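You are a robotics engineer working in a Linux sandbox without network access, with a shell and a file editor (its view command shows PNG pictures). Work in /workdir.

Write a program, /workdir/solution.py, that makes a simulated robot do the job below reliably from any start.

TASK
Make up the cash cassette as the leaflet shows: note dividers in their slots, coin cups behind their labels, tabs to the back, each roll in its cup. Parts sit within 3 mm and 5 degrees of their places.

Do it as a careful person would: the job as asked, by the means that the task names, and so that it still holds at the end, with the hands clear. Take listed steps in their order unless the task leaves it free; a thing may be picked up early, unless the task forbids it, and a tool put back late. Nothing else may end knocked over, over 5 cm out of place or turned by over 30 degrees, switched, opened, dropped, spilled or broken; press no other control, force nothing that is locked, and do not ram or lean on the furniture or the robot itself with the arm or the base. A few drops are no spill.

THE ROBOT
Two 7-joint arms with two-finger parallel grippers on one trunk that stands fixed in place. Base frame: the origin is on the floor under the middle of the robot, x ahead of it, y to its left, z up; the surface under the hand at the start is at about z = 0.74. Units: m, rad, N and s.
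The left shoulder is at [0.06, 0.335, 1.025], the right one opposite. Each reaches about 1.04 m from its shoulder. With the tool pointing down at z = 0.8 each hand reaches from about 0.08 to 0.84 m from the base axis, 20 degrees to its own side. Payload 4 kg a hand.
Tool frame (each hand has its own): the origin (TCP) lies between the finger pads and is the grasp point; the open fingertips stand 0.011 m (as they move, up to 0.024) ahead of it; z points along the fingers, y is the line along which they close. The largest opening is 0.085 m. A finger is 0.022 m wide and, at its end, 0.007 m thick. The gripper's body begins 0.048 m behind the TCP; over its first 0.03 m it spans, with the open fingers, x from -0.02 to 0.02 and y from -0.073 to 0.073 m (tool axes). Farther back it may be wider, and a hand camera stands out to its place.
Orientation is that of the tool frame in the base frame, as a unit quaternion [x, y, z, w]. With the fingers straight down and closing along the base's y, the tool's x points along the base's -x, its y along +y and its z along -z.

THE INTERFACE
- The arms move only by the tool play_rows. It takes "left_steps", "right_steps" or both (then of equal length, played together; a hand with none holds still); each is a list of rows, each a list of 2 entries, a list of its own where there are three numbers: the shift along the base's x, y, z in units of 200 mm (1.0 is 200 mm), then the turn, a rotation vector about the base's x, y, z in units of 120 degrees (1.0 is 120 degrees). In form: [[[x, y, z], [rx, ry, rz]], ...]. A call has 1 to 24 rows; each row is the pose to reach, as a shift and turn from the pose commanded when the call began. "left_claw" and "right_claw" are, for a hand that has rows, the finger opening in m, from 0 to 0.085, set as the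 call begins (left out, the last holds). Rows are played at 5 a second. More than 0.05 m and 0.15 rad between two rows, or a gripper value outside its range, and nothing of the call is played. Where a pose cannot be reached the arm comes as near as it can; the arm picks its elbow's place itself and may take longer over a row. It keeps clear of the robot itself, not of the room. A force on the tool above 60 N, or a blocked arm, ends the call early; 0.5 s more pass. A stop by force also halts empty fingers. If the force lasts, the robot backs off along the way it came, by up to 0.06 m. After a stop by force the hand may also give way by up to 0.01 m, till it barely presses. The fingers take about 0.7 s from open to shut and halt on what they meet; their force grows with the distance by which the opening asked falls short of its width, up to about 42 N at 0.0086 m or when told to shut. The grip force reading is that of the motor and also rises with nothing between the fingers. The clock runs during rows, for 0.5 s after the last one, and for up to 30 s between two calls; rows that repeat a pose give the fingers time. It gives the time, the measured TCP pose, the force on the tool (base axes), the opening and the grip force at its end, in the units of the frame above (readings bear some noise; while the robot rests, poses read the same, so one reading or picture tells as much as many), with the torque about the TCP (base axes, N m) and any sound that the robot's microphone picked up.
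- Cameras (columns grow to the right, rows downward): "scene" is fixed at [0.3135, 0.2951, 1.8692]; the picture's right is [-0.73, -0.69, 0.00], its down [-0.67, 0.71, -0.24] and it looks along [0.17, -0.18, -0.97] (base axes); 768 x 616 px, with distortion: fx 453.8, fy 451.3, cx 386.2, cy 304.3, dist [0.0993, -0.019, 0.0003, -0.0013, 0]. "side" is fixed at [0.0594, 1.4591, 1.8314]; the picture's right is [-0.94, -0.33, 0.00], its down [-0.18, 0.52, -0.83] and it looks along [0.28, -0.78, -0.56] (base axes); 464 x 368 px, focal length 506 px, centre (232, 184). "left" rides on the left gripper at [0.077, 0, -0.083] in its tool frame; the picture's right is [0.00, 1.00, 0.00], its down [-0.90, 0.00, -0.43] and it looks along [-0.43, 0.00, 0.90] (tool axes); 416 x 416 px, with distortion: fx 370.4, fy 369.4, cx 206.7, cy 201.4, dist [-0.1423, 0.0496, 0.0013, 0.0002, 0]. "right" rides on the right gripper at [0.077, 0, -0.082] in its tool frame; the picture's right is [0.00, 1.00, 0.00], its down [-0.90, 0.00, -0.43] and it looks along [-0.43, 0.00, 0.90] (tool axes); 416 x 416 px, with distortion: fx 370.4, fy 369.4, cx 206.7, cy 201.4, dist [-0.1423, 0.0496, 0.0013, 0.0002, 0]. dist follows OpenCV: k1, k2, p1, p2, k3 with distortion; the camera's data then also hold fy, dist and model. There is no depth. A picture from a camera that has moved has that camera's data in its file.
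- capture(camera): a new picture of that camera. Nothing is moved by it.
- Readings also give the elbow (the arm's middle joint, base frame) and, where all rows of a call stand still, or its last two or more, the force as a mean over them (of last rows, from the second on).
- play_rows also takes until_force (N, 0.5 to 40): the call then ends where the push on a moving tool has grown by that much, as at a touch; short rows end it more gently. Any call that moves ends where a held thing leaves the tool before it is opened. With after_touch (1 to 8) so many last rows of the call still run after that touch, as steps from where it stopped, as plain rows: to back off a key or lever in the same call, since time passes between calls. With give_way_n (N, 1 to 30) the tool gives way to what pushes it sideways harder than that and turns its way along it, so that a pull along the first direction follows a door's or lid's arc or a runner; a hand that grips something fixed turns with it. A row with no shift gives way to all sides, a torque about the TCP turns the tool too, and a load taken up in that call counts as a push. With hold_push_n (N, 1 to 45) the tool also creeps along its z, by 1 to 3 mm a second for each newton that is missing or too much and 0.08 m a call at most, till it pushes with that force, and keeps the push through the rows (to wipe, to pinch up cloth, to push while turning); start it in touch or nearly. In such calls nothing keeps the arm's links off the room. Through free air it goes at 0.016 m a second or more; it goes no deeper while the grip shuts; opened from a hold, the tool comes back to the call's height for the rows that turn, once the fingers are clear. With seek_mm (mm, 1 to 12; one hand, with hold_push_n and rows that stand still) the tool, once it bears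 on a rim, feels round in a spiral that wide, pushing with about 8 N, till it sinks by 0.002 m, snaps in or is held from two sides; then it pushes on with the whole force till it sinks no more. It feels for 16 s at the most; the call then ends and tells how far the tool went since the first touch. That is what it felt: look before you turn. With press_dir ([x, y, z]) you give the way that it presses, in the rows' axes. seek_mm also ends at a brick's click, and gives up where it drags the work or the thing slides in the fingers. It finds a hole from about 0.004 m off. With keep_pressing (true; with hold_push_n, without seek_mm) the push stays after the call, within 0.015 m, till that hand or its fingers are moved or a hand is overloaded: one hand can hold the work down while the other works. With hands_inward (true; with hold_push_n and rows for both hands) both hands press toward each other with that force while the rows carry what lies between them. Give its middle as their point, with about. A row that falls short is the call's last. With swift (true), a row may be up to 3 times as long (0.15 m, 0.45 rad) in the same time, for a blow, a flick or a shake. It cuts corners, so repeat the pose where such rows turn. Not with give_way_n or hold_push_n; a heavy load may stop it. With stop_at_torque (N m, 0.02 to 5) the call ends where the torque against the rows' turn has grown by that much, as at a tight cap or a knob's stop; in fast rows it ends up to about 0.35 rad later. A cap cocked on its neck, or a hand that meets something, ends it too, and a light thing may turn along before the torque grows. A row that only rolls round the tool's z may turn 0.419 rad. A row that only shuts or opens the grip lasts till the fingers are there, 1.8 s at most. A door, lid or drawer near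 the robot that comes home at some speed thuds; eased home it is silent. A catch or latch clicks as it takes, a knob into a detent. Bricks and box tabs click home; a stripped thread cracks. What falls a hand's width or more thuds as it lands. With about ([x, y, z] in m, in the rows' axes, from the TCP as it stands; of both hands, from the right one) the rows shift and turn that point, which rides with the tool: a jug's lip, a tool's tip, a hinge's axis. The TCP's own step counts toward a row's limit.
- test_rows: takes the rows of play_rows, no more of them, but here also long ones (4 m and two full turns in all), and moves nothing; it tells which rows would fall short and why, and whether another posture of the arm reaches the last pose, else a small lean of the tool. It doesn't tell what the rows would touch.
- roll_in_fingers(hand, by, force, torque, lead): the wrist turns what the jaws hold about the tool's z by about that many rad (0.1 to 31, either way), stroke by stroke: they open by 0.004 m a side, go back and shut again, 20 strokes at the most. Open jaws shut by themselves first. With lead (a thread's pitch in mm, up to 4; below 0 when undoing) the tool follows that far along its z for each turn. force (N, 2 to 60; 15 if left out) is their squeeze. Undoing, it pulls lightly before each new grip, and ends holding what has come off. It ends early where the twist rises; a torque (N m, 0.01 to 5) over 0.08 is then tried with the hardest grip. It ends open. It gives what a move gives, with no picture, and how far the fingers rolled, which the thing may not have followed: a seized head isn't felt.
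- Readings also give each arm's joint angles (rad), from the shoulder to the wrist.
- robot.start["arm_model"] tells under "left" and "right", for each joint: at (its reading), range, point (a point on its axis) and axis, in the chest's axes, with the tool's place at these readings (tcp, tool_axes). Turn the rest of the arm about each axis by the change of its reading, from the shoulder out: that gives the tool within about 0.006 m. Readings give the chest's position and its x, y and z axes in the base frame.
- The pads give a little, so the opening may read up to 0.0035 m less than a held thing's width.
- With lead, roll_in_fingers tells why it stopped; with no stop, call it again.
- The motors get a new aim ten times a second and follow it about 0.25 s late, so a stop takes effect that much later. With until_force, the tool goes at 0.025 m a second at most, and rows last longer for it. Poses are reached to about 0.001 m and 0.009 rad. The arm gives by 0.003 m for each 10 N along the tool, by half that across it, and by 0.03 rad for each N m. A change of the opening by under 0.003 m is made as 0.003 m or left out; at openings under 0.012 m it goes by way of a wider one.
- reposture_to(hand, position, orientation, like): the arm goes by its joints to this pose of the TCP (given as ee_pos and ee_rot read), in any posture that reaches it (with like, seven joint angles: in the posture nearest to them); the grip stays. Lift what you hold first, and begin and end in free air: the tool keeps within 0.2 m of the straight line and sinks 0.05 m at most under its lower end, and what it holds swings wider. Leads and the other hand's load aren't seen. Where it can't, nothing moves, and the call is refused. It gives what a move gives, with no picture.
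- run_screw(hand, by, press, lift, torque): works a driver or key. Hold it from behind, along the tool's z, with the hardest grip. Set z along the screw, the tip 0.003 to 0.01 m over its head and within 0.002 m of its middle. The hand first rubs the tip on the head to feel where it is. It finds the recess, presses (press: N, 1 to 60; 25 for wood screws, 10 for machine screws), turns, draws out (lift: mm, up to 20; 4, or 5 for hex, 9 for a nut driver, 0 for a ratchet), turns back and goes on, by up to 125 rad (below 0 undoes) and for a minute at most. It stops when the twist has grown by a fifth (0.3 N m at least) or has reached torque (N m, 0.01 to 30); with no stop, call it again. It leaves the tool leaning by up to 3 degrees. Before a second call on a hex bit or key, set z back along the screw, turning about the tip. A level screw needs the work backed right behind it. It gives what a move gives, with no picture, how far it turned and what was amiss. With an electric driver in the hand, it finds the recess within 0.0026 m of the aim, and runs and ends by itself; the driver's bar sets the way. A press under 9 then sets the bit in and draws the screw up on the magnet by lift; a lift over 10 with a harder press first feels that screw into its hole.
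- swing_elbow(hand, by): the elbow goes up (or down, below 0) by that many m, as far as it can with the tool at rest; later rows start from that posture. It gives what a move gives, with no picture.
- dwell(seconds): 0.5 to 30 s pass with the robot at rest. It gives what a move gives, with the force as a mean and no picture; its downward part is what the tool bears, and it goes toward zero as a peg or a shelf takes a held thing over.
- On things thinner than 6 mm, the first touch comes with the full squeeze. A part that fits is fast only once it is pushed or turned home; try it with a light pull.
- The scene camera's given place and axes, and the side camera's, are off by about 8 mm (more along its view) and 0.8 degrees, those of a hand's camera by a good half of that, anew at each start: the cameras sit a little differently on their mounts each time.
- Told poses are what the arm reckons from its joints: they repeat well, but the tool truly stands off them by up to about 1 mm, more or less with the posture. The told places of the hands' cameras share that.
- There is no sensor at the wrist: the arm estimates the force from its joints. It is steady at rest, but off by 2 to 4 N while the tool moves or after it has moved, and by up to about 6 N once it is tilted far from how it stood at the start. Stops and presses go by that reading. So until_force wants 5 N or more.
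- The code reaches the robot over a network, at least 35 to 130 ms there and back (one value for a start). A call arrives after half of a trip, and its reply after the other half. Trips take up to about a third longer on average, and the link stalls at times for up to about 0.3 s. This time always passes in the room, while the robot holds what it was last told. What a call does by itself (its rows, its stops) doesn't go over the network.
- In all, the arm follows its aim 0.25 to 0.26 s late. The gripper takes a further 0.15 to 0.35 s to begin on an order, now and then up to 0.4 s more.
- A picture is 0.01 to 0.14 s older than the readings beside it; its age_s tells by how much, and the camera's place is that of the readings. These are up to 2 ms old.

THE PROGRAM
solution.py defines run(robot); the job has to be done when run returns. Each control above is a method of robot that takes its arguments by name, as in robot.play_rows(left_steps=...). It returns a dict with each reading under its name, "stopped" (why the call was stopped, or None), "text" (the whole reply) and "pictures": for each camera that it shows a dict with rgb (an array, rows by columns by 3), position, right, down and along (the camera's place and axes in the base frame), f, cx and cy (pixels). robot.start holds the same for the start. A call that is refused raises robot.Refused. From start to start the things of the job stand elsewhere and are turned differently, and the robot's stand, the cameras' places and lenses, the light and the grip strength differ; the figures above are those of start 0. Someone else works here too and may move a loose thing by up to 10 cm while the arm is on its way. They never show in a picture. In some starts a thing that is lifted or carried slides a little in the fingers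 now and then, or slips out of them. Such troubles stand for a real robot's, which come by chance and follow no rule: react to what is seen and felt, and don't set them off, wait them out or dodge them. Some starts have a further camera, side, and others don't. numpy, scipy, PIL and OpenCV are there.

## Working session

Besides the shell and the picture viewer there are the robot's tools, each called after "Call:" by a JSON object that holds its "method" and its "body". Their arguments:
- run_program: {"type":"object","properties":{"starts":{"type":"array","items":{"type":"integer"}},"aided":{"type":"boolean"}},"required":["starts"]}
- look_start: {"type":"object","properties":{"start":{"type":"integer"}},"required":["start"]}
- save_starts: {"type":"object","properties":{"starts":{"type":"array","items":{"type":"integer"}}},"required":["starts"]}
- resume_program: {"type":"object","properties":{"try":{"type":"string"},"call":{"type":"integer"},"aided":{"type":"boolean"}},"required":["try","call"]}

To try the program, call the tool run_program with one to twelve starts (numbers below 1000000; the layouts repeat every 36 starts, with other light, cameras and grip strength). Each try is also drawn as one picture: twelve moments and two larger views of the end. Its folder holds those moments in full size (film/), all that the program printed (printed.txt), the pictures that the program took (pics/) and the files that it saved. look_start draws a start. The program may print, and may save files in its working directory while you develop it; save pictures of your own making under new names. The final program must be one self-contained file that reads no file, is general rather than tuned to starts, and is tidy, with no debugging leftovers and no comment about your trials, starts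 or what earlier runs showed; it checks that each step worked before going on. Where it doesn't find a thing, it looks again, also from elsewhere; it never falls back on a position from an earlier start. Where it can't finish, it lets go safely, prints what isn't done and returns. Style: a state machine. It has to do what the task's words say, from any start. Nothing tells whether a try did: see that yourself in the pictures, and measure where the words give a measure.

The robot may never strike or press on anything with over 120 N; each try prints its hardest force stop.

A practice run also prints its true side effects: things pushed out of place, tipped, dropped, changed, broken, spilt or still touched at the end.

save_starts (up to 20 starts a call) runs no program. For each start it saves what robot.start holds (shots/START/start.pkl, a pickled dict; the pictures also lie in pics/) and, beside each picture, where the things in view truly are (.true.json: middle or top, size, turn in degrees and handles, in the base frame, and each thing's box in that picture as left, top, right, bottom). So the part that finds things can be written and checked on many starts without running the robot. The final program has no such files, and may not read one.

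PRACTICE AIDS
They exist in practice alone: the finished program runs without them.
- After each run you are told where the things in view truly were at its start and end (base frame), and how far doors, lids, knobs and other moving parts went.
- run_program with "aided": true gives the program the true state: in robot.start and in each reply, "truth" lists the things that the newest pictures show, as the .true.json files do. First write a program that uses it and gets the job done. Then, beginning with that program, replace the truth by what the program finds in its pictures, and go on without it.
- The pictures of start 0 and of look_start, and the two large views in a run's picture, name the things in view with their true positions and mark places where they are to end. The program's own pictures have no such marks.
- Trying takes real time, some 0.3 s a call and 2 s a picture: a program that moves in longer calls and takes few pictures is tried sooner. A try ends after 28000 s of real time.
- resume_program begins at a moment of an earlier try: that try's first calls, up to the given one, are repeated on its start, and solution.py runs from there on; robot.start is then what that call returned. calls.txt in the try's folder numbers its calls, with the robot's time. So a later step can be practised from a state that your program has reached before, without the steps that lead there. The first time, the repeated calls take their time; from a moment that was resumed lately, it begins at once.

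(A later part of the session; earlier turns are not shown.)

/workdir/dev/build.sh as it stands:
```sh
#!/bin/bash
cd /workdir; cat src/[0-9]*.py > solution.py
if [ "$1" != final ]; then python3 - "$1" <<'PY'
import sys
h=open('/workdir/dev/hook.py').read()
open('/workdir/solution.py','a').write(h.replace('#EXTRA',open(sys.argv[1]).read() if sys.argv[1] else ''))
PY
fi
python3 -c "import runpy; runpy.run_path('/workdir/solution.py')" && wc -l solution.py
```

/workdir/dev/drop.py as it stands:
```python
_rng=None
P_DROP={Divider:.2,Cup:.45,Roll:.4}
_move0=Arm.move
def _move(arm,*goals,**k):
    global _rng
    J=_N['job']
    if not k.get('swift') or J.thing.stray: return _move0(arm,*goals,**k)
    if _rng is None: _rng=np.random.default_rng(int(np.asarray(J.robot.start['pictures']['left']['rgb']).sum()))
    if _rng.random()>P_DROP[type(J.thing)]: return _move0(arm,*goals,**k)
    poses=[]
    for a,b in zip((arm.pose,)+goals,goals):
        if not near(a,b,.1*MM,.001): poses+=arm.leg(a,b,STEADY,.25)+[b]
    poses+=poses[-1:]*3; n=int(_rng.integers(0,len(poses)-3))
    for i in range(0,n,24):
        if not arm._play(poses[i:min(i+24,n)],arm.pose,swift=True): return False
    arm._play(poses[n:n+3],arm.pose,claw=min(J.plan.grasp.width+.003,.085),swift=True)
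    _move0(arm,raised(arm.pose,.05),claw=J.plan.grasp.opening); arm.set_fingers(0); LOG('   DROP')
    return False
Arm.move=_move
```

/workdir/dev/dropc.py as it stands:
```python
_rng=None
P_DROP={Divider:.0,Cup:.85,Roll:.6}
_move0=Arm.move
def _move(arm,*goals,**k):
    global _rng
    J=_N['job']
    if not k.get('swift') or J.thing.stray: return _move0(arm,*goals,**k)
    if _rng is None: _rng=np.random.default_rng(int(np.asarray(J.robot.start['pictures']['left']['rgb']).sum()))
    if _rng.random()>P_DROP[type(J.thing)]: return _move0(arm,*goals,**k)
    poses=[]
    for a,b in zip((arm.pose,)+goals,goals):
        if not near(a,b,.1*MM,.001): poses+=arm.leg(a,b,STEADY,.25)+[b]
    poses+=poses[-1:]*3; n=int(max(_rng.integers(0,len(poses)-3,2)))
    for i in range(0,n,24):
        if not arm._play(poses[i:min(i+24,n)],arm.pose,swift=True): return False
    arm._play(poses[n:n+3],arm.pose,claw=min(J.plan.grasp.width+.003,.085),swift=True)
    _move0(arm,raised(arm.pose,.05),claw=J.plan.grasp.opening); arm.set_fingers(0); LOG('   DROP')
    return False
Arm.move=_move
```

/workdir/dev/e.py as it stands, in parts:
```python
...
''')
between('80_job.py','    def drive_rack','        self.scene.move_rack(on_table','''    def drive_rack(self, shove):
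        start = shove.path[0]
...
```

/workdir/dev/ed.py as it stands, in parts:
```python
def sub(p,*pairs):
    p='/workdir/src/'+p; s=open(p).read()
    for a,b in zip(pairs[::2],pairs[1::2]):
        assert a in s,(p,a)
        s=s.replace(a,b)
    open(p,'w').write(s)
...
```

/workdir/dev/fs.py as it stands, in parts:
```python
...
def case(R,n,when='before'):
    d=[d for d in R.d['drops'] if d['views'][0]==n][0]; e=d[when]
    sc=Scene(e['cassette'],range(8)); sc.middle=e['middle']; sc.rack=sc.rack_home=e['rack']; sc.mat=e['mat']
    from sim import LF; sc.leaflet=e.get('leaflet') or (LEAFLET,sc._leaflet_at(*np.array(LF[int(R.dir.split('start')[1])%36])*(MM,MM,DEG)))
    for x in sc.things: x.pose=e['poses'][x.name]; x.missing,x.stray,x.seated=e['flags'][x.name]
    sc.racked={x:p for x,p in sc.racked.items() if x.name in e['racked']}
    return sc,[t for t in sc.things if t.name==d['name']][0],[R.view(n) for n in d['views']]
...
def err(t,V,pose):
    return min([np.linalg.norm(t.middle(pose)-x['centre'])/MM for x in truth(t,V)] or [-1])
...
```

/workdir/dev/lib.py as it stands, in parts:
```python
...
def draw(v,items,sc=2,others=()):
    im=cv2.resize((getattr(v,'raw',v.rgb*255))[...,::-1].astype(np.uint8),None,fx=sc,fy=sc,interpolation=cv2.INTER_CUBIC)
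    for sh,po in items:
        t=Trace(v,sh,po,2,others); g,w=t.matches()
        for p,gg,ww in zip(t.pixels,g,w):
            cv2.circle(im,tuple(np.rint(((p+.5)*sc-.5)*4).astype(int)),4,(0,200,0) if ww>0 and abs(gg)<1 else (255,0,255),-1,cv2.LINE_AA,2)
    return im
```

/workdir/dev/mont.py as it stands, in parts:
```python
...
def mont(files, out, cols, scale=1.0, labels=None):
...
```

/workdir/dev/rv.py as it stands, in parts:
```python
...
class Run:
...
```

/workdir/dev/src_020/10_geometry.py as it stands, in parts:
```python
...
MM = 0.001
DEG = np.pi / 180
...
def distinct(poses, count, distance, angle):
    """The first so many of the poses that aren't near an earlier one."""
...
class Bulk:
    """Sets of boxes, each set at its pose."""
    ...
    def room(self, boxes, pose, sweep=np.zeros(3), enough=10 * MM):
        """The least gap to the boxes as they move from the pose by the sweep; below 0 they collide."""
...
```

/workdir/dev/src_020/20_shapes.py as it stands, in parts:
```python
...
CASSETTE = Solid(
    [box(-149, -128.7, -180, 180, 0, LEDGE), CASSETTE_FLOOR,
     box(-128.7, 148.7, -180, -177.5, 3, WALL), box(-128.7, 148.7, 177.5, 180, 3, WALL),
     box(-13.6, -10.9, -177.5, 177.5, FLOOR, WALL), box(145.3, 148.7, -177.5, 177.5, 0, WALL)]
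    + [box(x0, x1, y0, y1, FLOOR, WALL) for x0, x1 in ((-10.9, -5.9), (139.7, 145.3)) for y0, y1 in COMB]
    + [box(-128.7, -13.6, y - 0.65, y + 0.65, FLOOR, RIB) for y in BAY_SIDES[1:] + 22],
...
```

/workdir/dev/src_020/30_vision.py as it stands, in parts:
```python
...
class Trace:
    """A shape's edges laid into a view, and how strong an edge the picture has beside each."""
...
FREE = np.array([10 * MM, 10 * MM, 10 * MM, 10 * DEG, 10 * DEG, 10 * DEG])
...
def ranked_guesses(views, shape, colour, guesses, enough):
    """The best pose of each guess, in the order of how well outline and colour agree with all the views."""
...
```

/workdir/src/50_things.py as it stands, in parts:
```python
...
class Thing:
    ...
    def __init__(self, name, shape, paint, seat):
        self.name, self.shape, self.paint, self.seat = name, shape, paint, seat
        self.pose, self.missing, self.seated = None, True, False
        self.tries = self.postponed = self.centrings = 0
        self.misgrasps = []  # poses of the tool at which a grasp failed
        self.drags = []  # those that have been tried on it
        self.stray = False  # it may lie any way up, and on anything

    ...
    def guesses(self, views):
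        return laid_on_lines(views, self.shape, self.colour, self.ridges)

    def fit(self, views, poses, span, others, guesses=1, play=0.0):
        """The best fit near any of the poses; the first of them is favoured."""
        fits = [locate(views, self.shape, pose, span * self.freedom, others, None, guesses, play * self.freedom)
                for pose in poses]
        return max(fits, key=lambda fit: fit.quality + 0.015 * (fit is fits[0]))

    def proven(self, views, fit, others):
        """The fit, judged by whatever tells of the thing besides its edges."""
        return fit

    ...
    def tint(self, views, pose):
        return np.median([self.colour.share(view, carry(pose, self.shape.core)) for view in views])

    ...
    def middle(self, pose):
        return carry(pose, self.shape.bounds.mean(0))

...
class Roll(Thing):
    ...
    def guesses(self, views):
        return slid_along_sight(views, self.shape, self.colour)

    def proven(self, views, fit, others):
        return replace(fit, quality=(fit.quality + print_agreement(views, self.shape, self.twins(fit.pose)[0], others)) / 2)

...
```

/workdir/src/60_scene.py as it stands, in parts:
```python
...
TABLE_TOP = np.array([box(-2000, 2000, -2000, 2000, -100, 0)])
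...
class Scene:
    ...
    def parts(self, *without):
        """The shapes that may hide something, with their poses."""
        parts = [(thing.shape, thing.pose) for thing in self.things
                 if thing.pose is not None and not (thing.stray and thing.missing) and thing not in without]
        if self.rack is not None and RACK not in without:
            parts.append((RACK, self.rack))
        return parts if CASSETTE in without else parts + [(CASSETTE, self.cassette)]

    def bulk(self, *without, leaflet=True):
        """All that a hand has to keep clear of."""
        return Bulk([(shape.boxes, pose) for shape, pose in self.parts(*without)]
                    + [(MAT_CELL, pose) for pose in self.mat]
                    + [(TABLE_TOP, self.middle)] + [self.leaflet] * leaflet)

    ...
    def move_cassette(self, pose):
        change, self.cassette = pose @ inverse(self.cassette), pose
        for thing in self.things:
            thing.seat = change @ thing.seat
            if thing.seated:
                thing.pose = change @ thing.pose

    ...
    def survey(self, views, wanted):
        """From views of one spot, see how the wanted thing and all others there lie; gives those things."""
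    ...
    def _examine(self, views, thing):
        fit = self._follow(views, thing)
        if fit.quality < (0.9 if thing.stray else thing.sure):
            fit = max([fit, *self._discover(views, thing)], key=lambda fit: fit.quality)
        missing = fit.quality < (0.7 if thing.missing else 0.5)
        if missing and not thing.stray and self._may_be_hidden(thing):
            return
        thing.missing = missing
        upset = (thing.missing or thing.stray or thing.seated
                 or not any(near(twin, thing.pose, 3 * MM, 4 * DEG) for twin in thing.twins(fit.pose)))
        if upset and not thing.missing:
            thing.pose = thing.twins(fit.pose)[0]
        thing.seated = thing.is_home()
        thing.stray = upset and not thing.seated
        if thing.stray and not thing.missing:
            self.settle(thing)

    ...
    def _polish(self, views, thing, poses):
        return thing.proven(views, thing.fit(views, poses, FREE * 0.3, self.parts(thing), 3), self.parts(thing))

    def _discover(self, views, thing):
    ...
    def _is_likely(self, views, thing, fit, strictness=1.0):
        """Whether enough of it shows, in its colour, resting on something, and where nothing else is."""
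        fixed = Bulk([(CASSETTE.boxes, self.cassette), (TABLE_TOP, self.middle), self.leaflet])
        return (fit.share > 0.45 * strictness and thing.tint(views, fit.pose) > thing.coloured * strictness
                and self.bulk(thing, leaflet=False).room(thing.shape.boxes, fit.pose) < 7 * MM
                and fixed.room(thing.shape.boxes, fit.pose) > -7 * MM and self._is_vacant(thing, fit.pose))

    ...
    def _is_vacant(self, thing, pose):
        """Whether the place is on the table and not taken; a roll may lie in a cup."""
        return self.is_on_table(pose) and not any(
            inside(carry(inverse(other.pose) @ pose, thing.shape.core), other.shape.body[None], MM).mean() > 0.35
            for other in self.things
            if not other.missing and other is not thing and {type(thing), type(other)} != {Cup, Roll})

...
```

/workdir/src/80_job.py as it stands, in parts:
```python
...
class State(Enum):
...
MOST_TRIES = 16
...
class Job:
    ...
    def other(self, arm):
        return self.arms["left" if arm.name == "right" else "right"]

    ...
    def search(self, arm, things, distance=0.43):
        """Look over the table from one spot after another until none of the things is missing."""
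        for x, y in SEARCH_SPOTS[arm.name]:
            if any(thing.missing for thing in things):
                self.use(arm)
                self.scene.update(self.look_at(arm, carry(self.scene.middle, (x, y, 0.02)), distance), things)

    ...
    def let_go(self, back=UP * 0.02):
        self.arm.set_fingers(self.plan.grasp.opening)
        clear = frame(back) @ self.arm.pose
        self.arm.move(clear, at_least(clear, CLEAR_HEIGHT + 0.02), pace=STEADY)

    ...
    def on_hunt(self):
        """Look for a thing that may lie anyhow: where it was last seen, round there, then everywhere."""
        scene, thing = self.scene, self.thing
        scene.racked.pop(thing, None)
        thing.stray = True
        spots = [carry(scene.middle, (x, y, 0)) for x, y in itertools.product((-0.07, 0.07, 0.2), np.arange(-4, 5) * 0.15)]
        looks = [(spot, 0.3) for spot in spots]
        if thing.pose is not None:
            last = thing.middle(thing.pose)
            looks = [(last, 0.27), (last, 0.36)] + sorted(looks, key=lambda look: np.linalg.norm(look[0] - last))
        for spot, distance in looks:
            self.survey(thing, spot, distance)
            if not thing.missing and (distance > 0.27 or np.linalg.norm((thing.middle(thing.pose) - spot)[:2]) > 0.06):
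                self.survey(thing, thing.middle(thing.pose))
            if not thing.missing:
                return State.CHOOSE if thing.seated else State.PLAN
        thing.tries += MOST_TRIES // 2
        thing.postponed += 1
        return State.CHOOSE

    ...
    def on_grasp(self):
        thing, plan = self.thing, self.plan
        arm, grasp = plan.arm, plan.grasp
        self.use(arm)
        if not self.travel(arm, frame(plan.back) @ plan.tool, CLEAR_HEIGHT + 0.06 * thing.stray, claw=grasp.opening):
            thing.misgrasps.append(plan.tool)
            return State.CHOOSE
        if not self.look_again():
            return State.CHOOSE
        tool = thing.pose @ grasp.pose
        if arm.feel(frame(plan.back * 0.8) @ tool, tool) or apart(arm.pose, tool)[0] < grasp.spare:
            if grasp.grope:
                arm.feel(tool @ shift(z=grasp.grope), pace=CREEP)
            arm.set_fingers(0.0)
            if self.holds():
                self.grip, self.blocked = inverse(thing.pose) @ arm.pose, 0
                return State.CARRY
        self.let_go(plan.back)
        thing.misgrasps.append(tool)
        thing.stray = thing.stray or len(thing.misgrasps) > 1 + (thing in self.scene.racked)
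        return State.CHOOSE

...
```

```bash
cd /workdir/dev; grep -n "1 ct cup" ../runs/026_start284/log.txt | cut -c1-140; cat > t.py <<'E'
from fs import *
R=Run('026_start284'); ims=[]
for n in (57,60):
    sc,t,V=case(R,n,'after')
    ims+=[draw(v,[(t.shape,t.pose)],1,sc.parts(t)) for v in V]
mont(ims,'/workdir/view/a.png',3,1)
E
python3 t.py; sed -n 330,415p ../src/30_vision.py
```

```text
11:      1 ct cup err[-0.1 -1.4  0. ] yaw-0 tilt0
97:   survey v45 1 ct cup stray [-70. 154.  39.] up[-0.1 -0.   1. ] q0.99 err[ 0.3 -1.  -0.2]
254:   survey v122 1 ct cup stray [-71. 154.  34.] up[0. 0. 1.] q0.74 err[ 0.1 -0.1 -0.5]
    found = []
    for top, left in itertools.product(range(0, view.size[1], tile), range(0, view.size[0], tile)):
        rows, columns = np.nonzero(cv2.blur(tint[top:top + tile, left:left + tile], (9, 9))[::3, ::3] > 0.25)
        if not len(rows):
            continue
        pixels = np.c_[columns * 3 + left, rows * 3 + top]
        for angle in np.arange(turns) * 10 * DEG:
            pose = turn(z=angle) @ stance
            middle = carry(pose, shape.core).mean(0)
            anchor = view.ground(pixels.mean(0), middle[2])
            posed = shift(*(anchor - middle)) @ pose
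            edges = shape.edges(carry(inverse(posed), view.pose[:3, 3]), posed[2, :3])
            edges = edges[::max(len(edges.points) // 50, 1)]
            marks = view.project(carry(posed, np.vstack([edges.points, shape.core])))
            n = len(edges.points)
            run = view.project(carry(posed, edges.points + edges.along * MM)) - marks[:n]
            values = view.look_up(layers, np.r_[direction_of(run), [12] * len(shape.core)],
                                  pixels[:, None] + marks - view.project(anchor))
            scores = values[:, :n].mean(1) * (0.3 + values[:, n:].mean(1))
            found.append((scores.max(), pixels[scores.argmax()], pose, middle))
    return distinct((shift(*(view.ground(pixel, middle[2]) - middle)) @ pose
                     for _, pixel, pose, middle in sorted(found, key=lambda entry: -entry[0])), count, 12 * MM, 25 * DEG)


def lines_in_space(views, colour, longest, count=50):
    """Straight edges with the colour beside them on which the views agree, as frames whose x runs along them."""
    heights, steps = TABLE + np.arange(-2, 125, 1.5)[:, None] * MM, np.linspace(0.05, 0.95, 7)[:, None]
    found = []
    for view in views:
        for start, end in view.segments:
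            pixels, aside = start + steps * (end - start), unit(end - start)[::-1] * (3, -3)
            if max(view.look_up(view.tint(colour), 0, pixels + side).mean() for side in (aside, -aside)) < 0.3:
                continue
            starts, ends = np.broadcast_arrays(view.ground(start, heights)[:, None], view.ground(end, heights))
            fits = np.linalg.norm(ends - starts, axis=2) < longest + 6 * MM
            starts, runs = starts[fits][:, None], (ends - starts)[fits][:, None]
            if not fits.any():
                continue
            scores = np.prod([other.edginess(starts + steps * runs, unit(runs)).mean(1) + 0.1
                              for other in views if other is not view], 0)
            best = scores.argmax()
            way, length = unit(runs[best, 0]), np.linalg.norm(runs[best])
            way *= np.sign(way[0] + way[1] * 0.6)
            side = unit(np.cross(UP, way))
            found.append((scores[best] * np.sqrt(length), length,
                          frame(starts[best, 0] + runs[best, 0] / 2, np.c_[way, side, np.cross(way, side)])))
    found.sort(key=lambda entry: -entry[0])
    kept = distinct((line for _, _, line in found), count, 5 * MM, 4 * DEG)
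    return [(line, length) for _, length, line in found if any(line is other for other in kept)]


def laid_on_lines(views, shape, colour, ridges):
    """Guesses, each a pose and shifts of it: one of the shape's long ridges is laid on each line and rolled."""
    longest = np.ptp(shape.bounds[:, 0])
    for line, length in lines_in_space(views, colour, longest):
        play = max(longest - length, 0) / 2
        slides = np.outer(np.linspace(-play, play, int(play / 0.002) + 1), line[:3, 0])
        for roll, ridge in itertools.product(np.arange(0, 360, 9) * DEG, ridges):
            pose = line @ turn(x=roll) @ inverse(ridge)
            if carry(pose, shape.core)[:, 2].min() > TABLE - 4 * MM:
                yield pose, slides


def slid_along_sight(views, shape, colour):
    """Guesses for a roll: where one seems to lie level in a view, it may be nearer or farther, and pitched."""
    for view in views:
        for pose in candidates(view, shape, colour, shift(z=TABLE + 0.035), 10, 18):
            sight = unit(view.pose[:3, 3] - pose[:3, 3])
            for pitch in np.arange(-60, 61, 7.5) * DEG:
                pitched = pose @ turn(*unit(np.cross(sight @ pose[:3, :3], (1, 0, 0))) * pitch)
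                yield pitched, np.array([(sight * nearer + pose[:3, 0] * along) * MM for nearer, along
                                         in itertools.product(range(-30, 46, 3), range(-15, 16, 3))])


def ranked_guesses(views, shape, colour, guesses, enough):
    """The best pose of each guess, in the order of how well outline and colour agree with all the views."""
    found = []
    for pose, slides in guesses:
        edginess = likeness = 0
        for view in views:
            edges = shape.edges(carry(inverse(pose), view.pose[:3, 3]), pose[2, :3], 3)
            edginess += view.edginess(carry(pose, edges.points) + slides[:, None], edges.along @ pose[:3, :3].T).mean(1)
            likeness += view.look_up(view.tint(colour), 0, view.project(carry(pose, shape.core) + slides[:, None])).mean(1)
        scores = edginess * (1 + np.minimum(likeness, enough * len(views)))
        found.append((scores.max(), frame(slides[scores.argmax()]) @ pose))
    return [pose for _, pose in sorted(found, key=lambda entry: -entry[0])]
```

View /workdir/view/a.png

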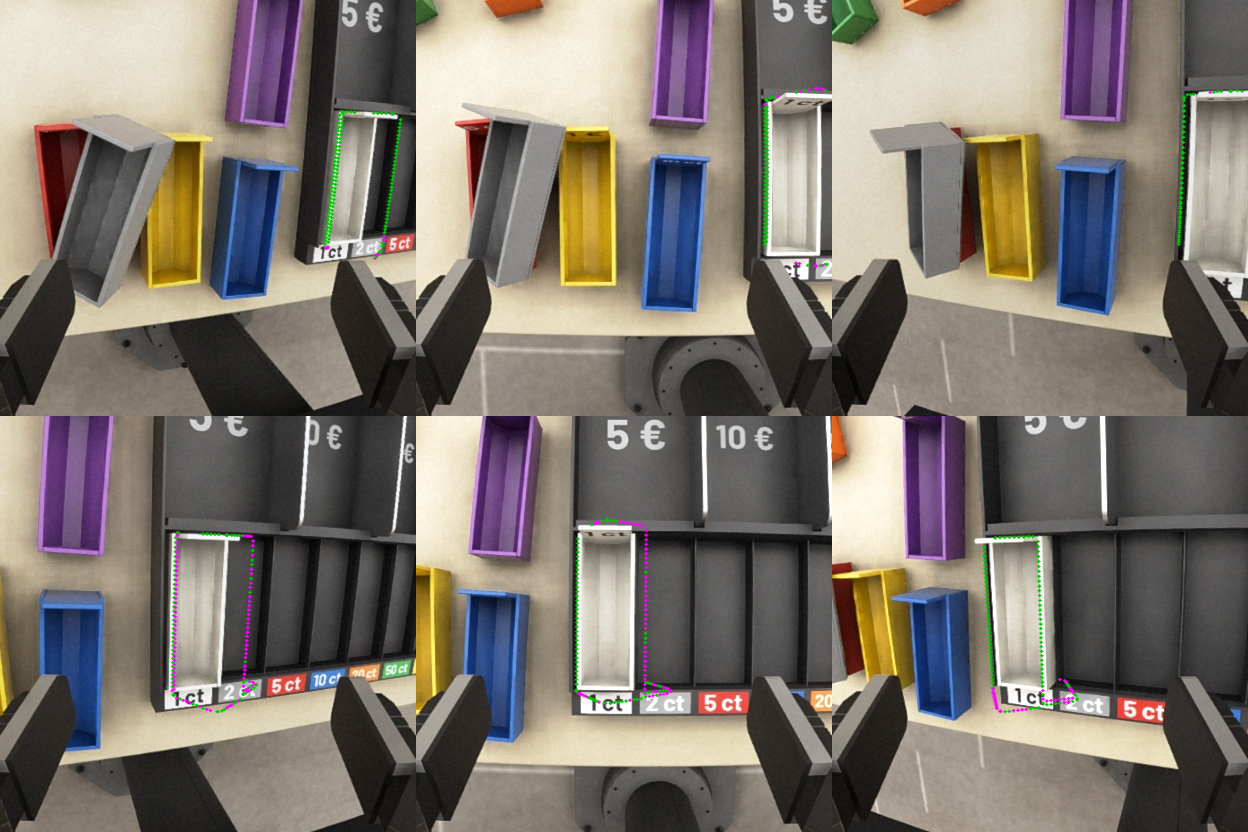

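```bash
cd /workdir/dev; python3 - <<'E'
import re,glob,numpy as np
S={}
for f in sorted(glob.glob('../runs/0[12]*/log.txt')):
    if f.split('/')[2][:3] not in('018','019','020','025','026'): continue
    for l in open(f):
        m=re.search(r'survey v(\d+) (.*?) (stray|seated).* q([\d.]+) err\[(.*?)\]',l)
        if m:
            e=np.linalg.norm([float(x) for x in m[5].split()]); S.setdefault((m[2].split()[-1],e<8),[]).append((float(m[4]),f.split('/')[2].replace('_start',':')+':'+m[1],int(e)))
for k,v in sorted(S.items()):
    v.sort(reverse=not k[1]); print(k,len(v),np.percentile([x[0] for x in v],[10,50]),v[:7])
E
cat > t.py <<'E'
from fs import *
R=Run('026_start284'); sc,t,V=case(R,57,'before'); others=sc.parts(t)
G=ranked_guesses(V,t.shape,t.colour,t.guesses(V),t.coloured*4/3)
P=distinct((p for p in G if sc._is_vacant(t,p)),30,8*MM,14*DEG)
F=sorted([(t.fit(V,[p],FREE*.4,others),i) for i,p in enumerate(P)],key=lambda x:-x[0].quality)
for f,i in F[:10]: print(i,'q%.2f c%.2f s%.2f tint%.2f err%.0f room%.1f'%(f.quality,f.clarity,f.share,t.tint(V,f.pose),err(t,V,f.pose),sc.bulk(t).room(t.shape.boxes,f.pose)/MM),sc._is_likely(V,t,f),[round(Trace(v,t.shape,f.pose,2,others).share,2) for v in V])
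E
OMP_NUM_THREADS=1 python3 t.py; grep -n "class Bulk" -A42 ../src/10_geometry.py
```

```text
('cup', np.False_) 16 [0.59 0.61] [(0.91, '026:284:57', 212), (0.66, '026:284:103', 217), (0.63, '026:284:91', 217), (0.63, '026:284:115', 217), (0.62, '026:284:83', 217), (0.62, '026:284:68', 217), (0.61, '026:284:95', 217)]
('cup', np.True_) 158 [0.81 0.96] [(0.43, '026:307:95', 2), (0.53, '026:281:57', 0), (0.68, '025:273:72', 3), (0.71, '026:289:57', 0), (0.71, '026:297:79', 0), (0.74, '026:284:122', 0), (0.77, '025:270:64', 1)]
('divider', np.False_) 16 [0.43  0.715] [(0.83, '019:227:40', 38), (0.74, '019:216:35', 141), (0.73, '019:216:71', 153), (0.73, '019:216:63', 152), (0.72, '019:216:59', 159), (0.72, '019:216:51', 157), (0.72, '019:216:47', 157)]
('divider', np.True_) 215 [0.844 0.96 ] [(0.52, '020:239:48', 0), (0.64, '020:239:60', 0), (0.65, '019:226:27', 1), (0.72, '020:242:55', 0), (0.75, '019:236:91', 0), (0.76, '018:25:22', 1), (0.76, '019:226:24', 1)]
('roll', np.True_) 40 [0.739 0.86 ] [(0.66, '026:280:149', 2), (0.67, '025:272:199', 1), (0.7, '026:278:192', 0), (0.73, '025:267:157', 0), (0.74, '026:280:170', 1), (0.76, '025:270:147', 0), (0.79, '025:277:152', 0)]
0 q0.90 c0.68 s1.00 tint1.00 err1 room-3.8 True [0.88, 0.89, 1.0]
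11 q0.82 c0.57 s0.66 tint0.91 err209 room-15.4 False [0.65, 0.66, 0.43]
6 q0.82 c0.58 s0.66 tint0.91 err209 room-9.0 False [0.65, 0.66, 0.43]
5 q0.80 c0.62 s0.89 tint1.00 err1 room-3.6 True [0.81, 0.82, 0.89]
2 q0.65 c0.47 s0.94 tint1.00 err24 room-10.5 True [0.87, 0.89, 0.94]
25 q0.64 c0.53 s0.76 tint1.00 err213 room-7.4 False [0.77, 0.57, 0.35]
1 q0.63 c0.47 s0.91 tint1.00 err24 room-4.9 True [0.8, 0.8, 0.91]
9 q0.60 c0.44 s0.91 tint1.00 err197 room-6.4 False [0.74, 0.86, 0.55]
12 q0.59 c0.43 s0.98 tint0.96 err18 room-18.6 True [0.8, 0.87, 0.98]
13 q0.58 c0.43 s0.62 tint1.00 err196 room-7.1 False [0.63, 0.65, 0.43]
121:class Bulk:
122-    """Sets of boxes, each set at its pose."""
123-
124-    def __init__(self, parts):
125-        self.middles = np.vstack([carry(pose, boxes.mean(1)) for boxes, pose in parts])
126-        self.halves = np.vstack([np.ptp(boxes, axis=1) / 2 for boxes, _ in parts])
127-        self.axes = np.vstack([np.tile(pose[:3, :3].T, (len(boxes), 1, 1)) for boxes, pose in parts])
128-
129-    def room(self, boxes, pose, sweep=np.zeros(3), enough=10 * MM):
130-        """The least gap to the boxes as they move from the pose by the sweep; below 0 they collide."""
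131-        axes, halves = pose[:3, :3].T, np.ptp(boxes, axis=1) / 2
132-        between = self.middles[:, None] - carry(pose, boxes.mean(1)) - sweep / 2
133-        crossed = np.cross(self.axes[:, :, None], axes).reshape(-1, 9, 3)
134-        normals = np.concatenate([self.axes, np.broadcast_to(axes, self.axes.shape), unit(crossed + 1e-9)], 1)
135-        reach = (np.abs(normals @ self.axes.transpose(0, 2, 1)) @ self.halves[:, :, None]
136-                 + np.abs(normals @ axes.T) @ halves.T + np.abs(normals @ sweep)[:, :, None] / 2)
137-        return min((np.abs(normals @ between.transpose(0, 2, 1)) - reach).max(1).min(), enough)
```

```bash
cd /workdir/dev; python3 - <<'E'
from ed import *
sub('60_scene.py',"""            fit = max([fit, *self._discover(views, thing)], key=lambda fit: fit.quality)
""","""            fit = max([fit, *self._discover(views, thing)], key=lambda fit: fit.quality + fit.share / 6)
""","""        return thing.proven(views, thing.fit(views, poses, FREE * 0.3, self.parts(thing), 3), self.parts(thing))
""","""        \"\"\"The best fit near the poses; where the fingers have shut on nothing, only a very good one counts.\"\"\"
        fit = thing.proven(views, thing.fit(views, poses, FREE * 0.3, self.parts(thing), 3), self.parts(thing))
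        doubts = sum(np.linalg.norm(thing.middle(fit.pose) - spot) < 10 * MM for spot in thing.blanks)
        return replace(fit, quality=max(fit.quality, 0) ** (1 + min(doubts, 2)))
""","""        fixed = Bulk([(CASSETTE.boxes, self.cassette), (TABLE_TOP, self.middle), self.leaflet])
""","""        fixed = Bulk([(CASSETTE.boxes, self.cassette), (TABLE_TOP, self.middle), self.leaflet]
                     + [(other.shape.boxes, other.pose) for other in self.things
                        if other.seated and other is not thing and not isinstance(other, Roll)])
""")
sub('50_things.py',"""        self.drags = []""","""        self.blanks = []  # where it seemed to be when the fingers shut on nothing
        self.drags = []""")
sub('80_job.py',"""                self.survey(thing, thing.middle(thing.pose))
""","""                thing.missing = thing.tries < MOST_TRIES // 2  # at first, a sighting from afar earns no trust
                self.survey(thing, thing.middle(thing.pose))
""","""                return State.CARRY
        self.let_go(plan.back)
""","""                return State.CARRY
            if arm.opening < MM:
                thing.blanks.append(thing.middle(thing.pose))
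        self.let_go(plan.back)
""")
E
cat > rs.py <<'E'
# re-run recorded surveys with the present code: rs.py part nparts run...
from fs import *
k,n=int(sys.argv[1]),int(sys.argv[2]); C=[]
for pat in sys.argv[3:]:
    for run in sorted(glob.glob('../runs/%s'%pat.split(':')[0])):
        R=Run(run.split('/')[-1])
        for d in R.d['drops'] or []:
            if d['before']['flags'][d['name']][1] and (':' not in pat or str(d['views'][0]) in pat.split(':')[1:]): C.append((R,d))
for R,d in C[k::n]:
    sc,t,V=case(R,d['views'][0]); a=d['after']; sc.move_cassette(a['cassette']); sc._examine(V,t)
    old=a['poses'][t.name]; om=a['flags'][t.name][0]
    same=om==t.missing and (om or np.linalg.norm(t.middle(old)-t.middle(t.pose))<2*MM)
    print('same' if same else 'DIFF',R.dir.split('/')[-1],d['views'][0],t.name,'old','missing' if om else '%.1f'%err(t,V,old),'new','missing' if t.missing else '%.1f'%err(t,V,t.pose),flush=True)
E
export OMP_NUM_THREADS=1; for k in 0 1; do python3 rs.py $k 2 026_start284:57:60 '026_start2[679]*' '026_start28[019]' 026_start307 '020_*' > /tmp/rs$k.txt 2>&1 & done; sleep 570; cat /tmp/rs?.txt | grep -c same; grep -hv same /tmp/rs?.txt
```

```text
43
DIFF 026_start284 57 2 ct cup old 212.9 new 1.2
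```

```bash
while pgrep -f "rs.py [01]" >/dev/null; do sleep 10; done; cat /tmp/rs?.txt | grep -c same; grep -hv same /tmp/rs?.txt
```

```text
Still running in the background as job /tmp/bash_jobs.1000/8d288b537df5 (pid 5450).
```

```bash
cat /tmp/bash_jobs.1000/8d288b537df5/stdout; cd /workdir; cp -r src dev/src_026; sed 's/P_DROP={Divider:.2,Cup:.45,Roll:.4}/P_DROP={Divider:.5,Cup:.85,Roll:.6}/' dev/drop.py > dev/dropc.py; dev/build.sh /workdir/dev/dropc.py
```

```text
144
DIFF 026_start284 57 2 ct cup old 212.9 new 1.2
2412 solution.py
```

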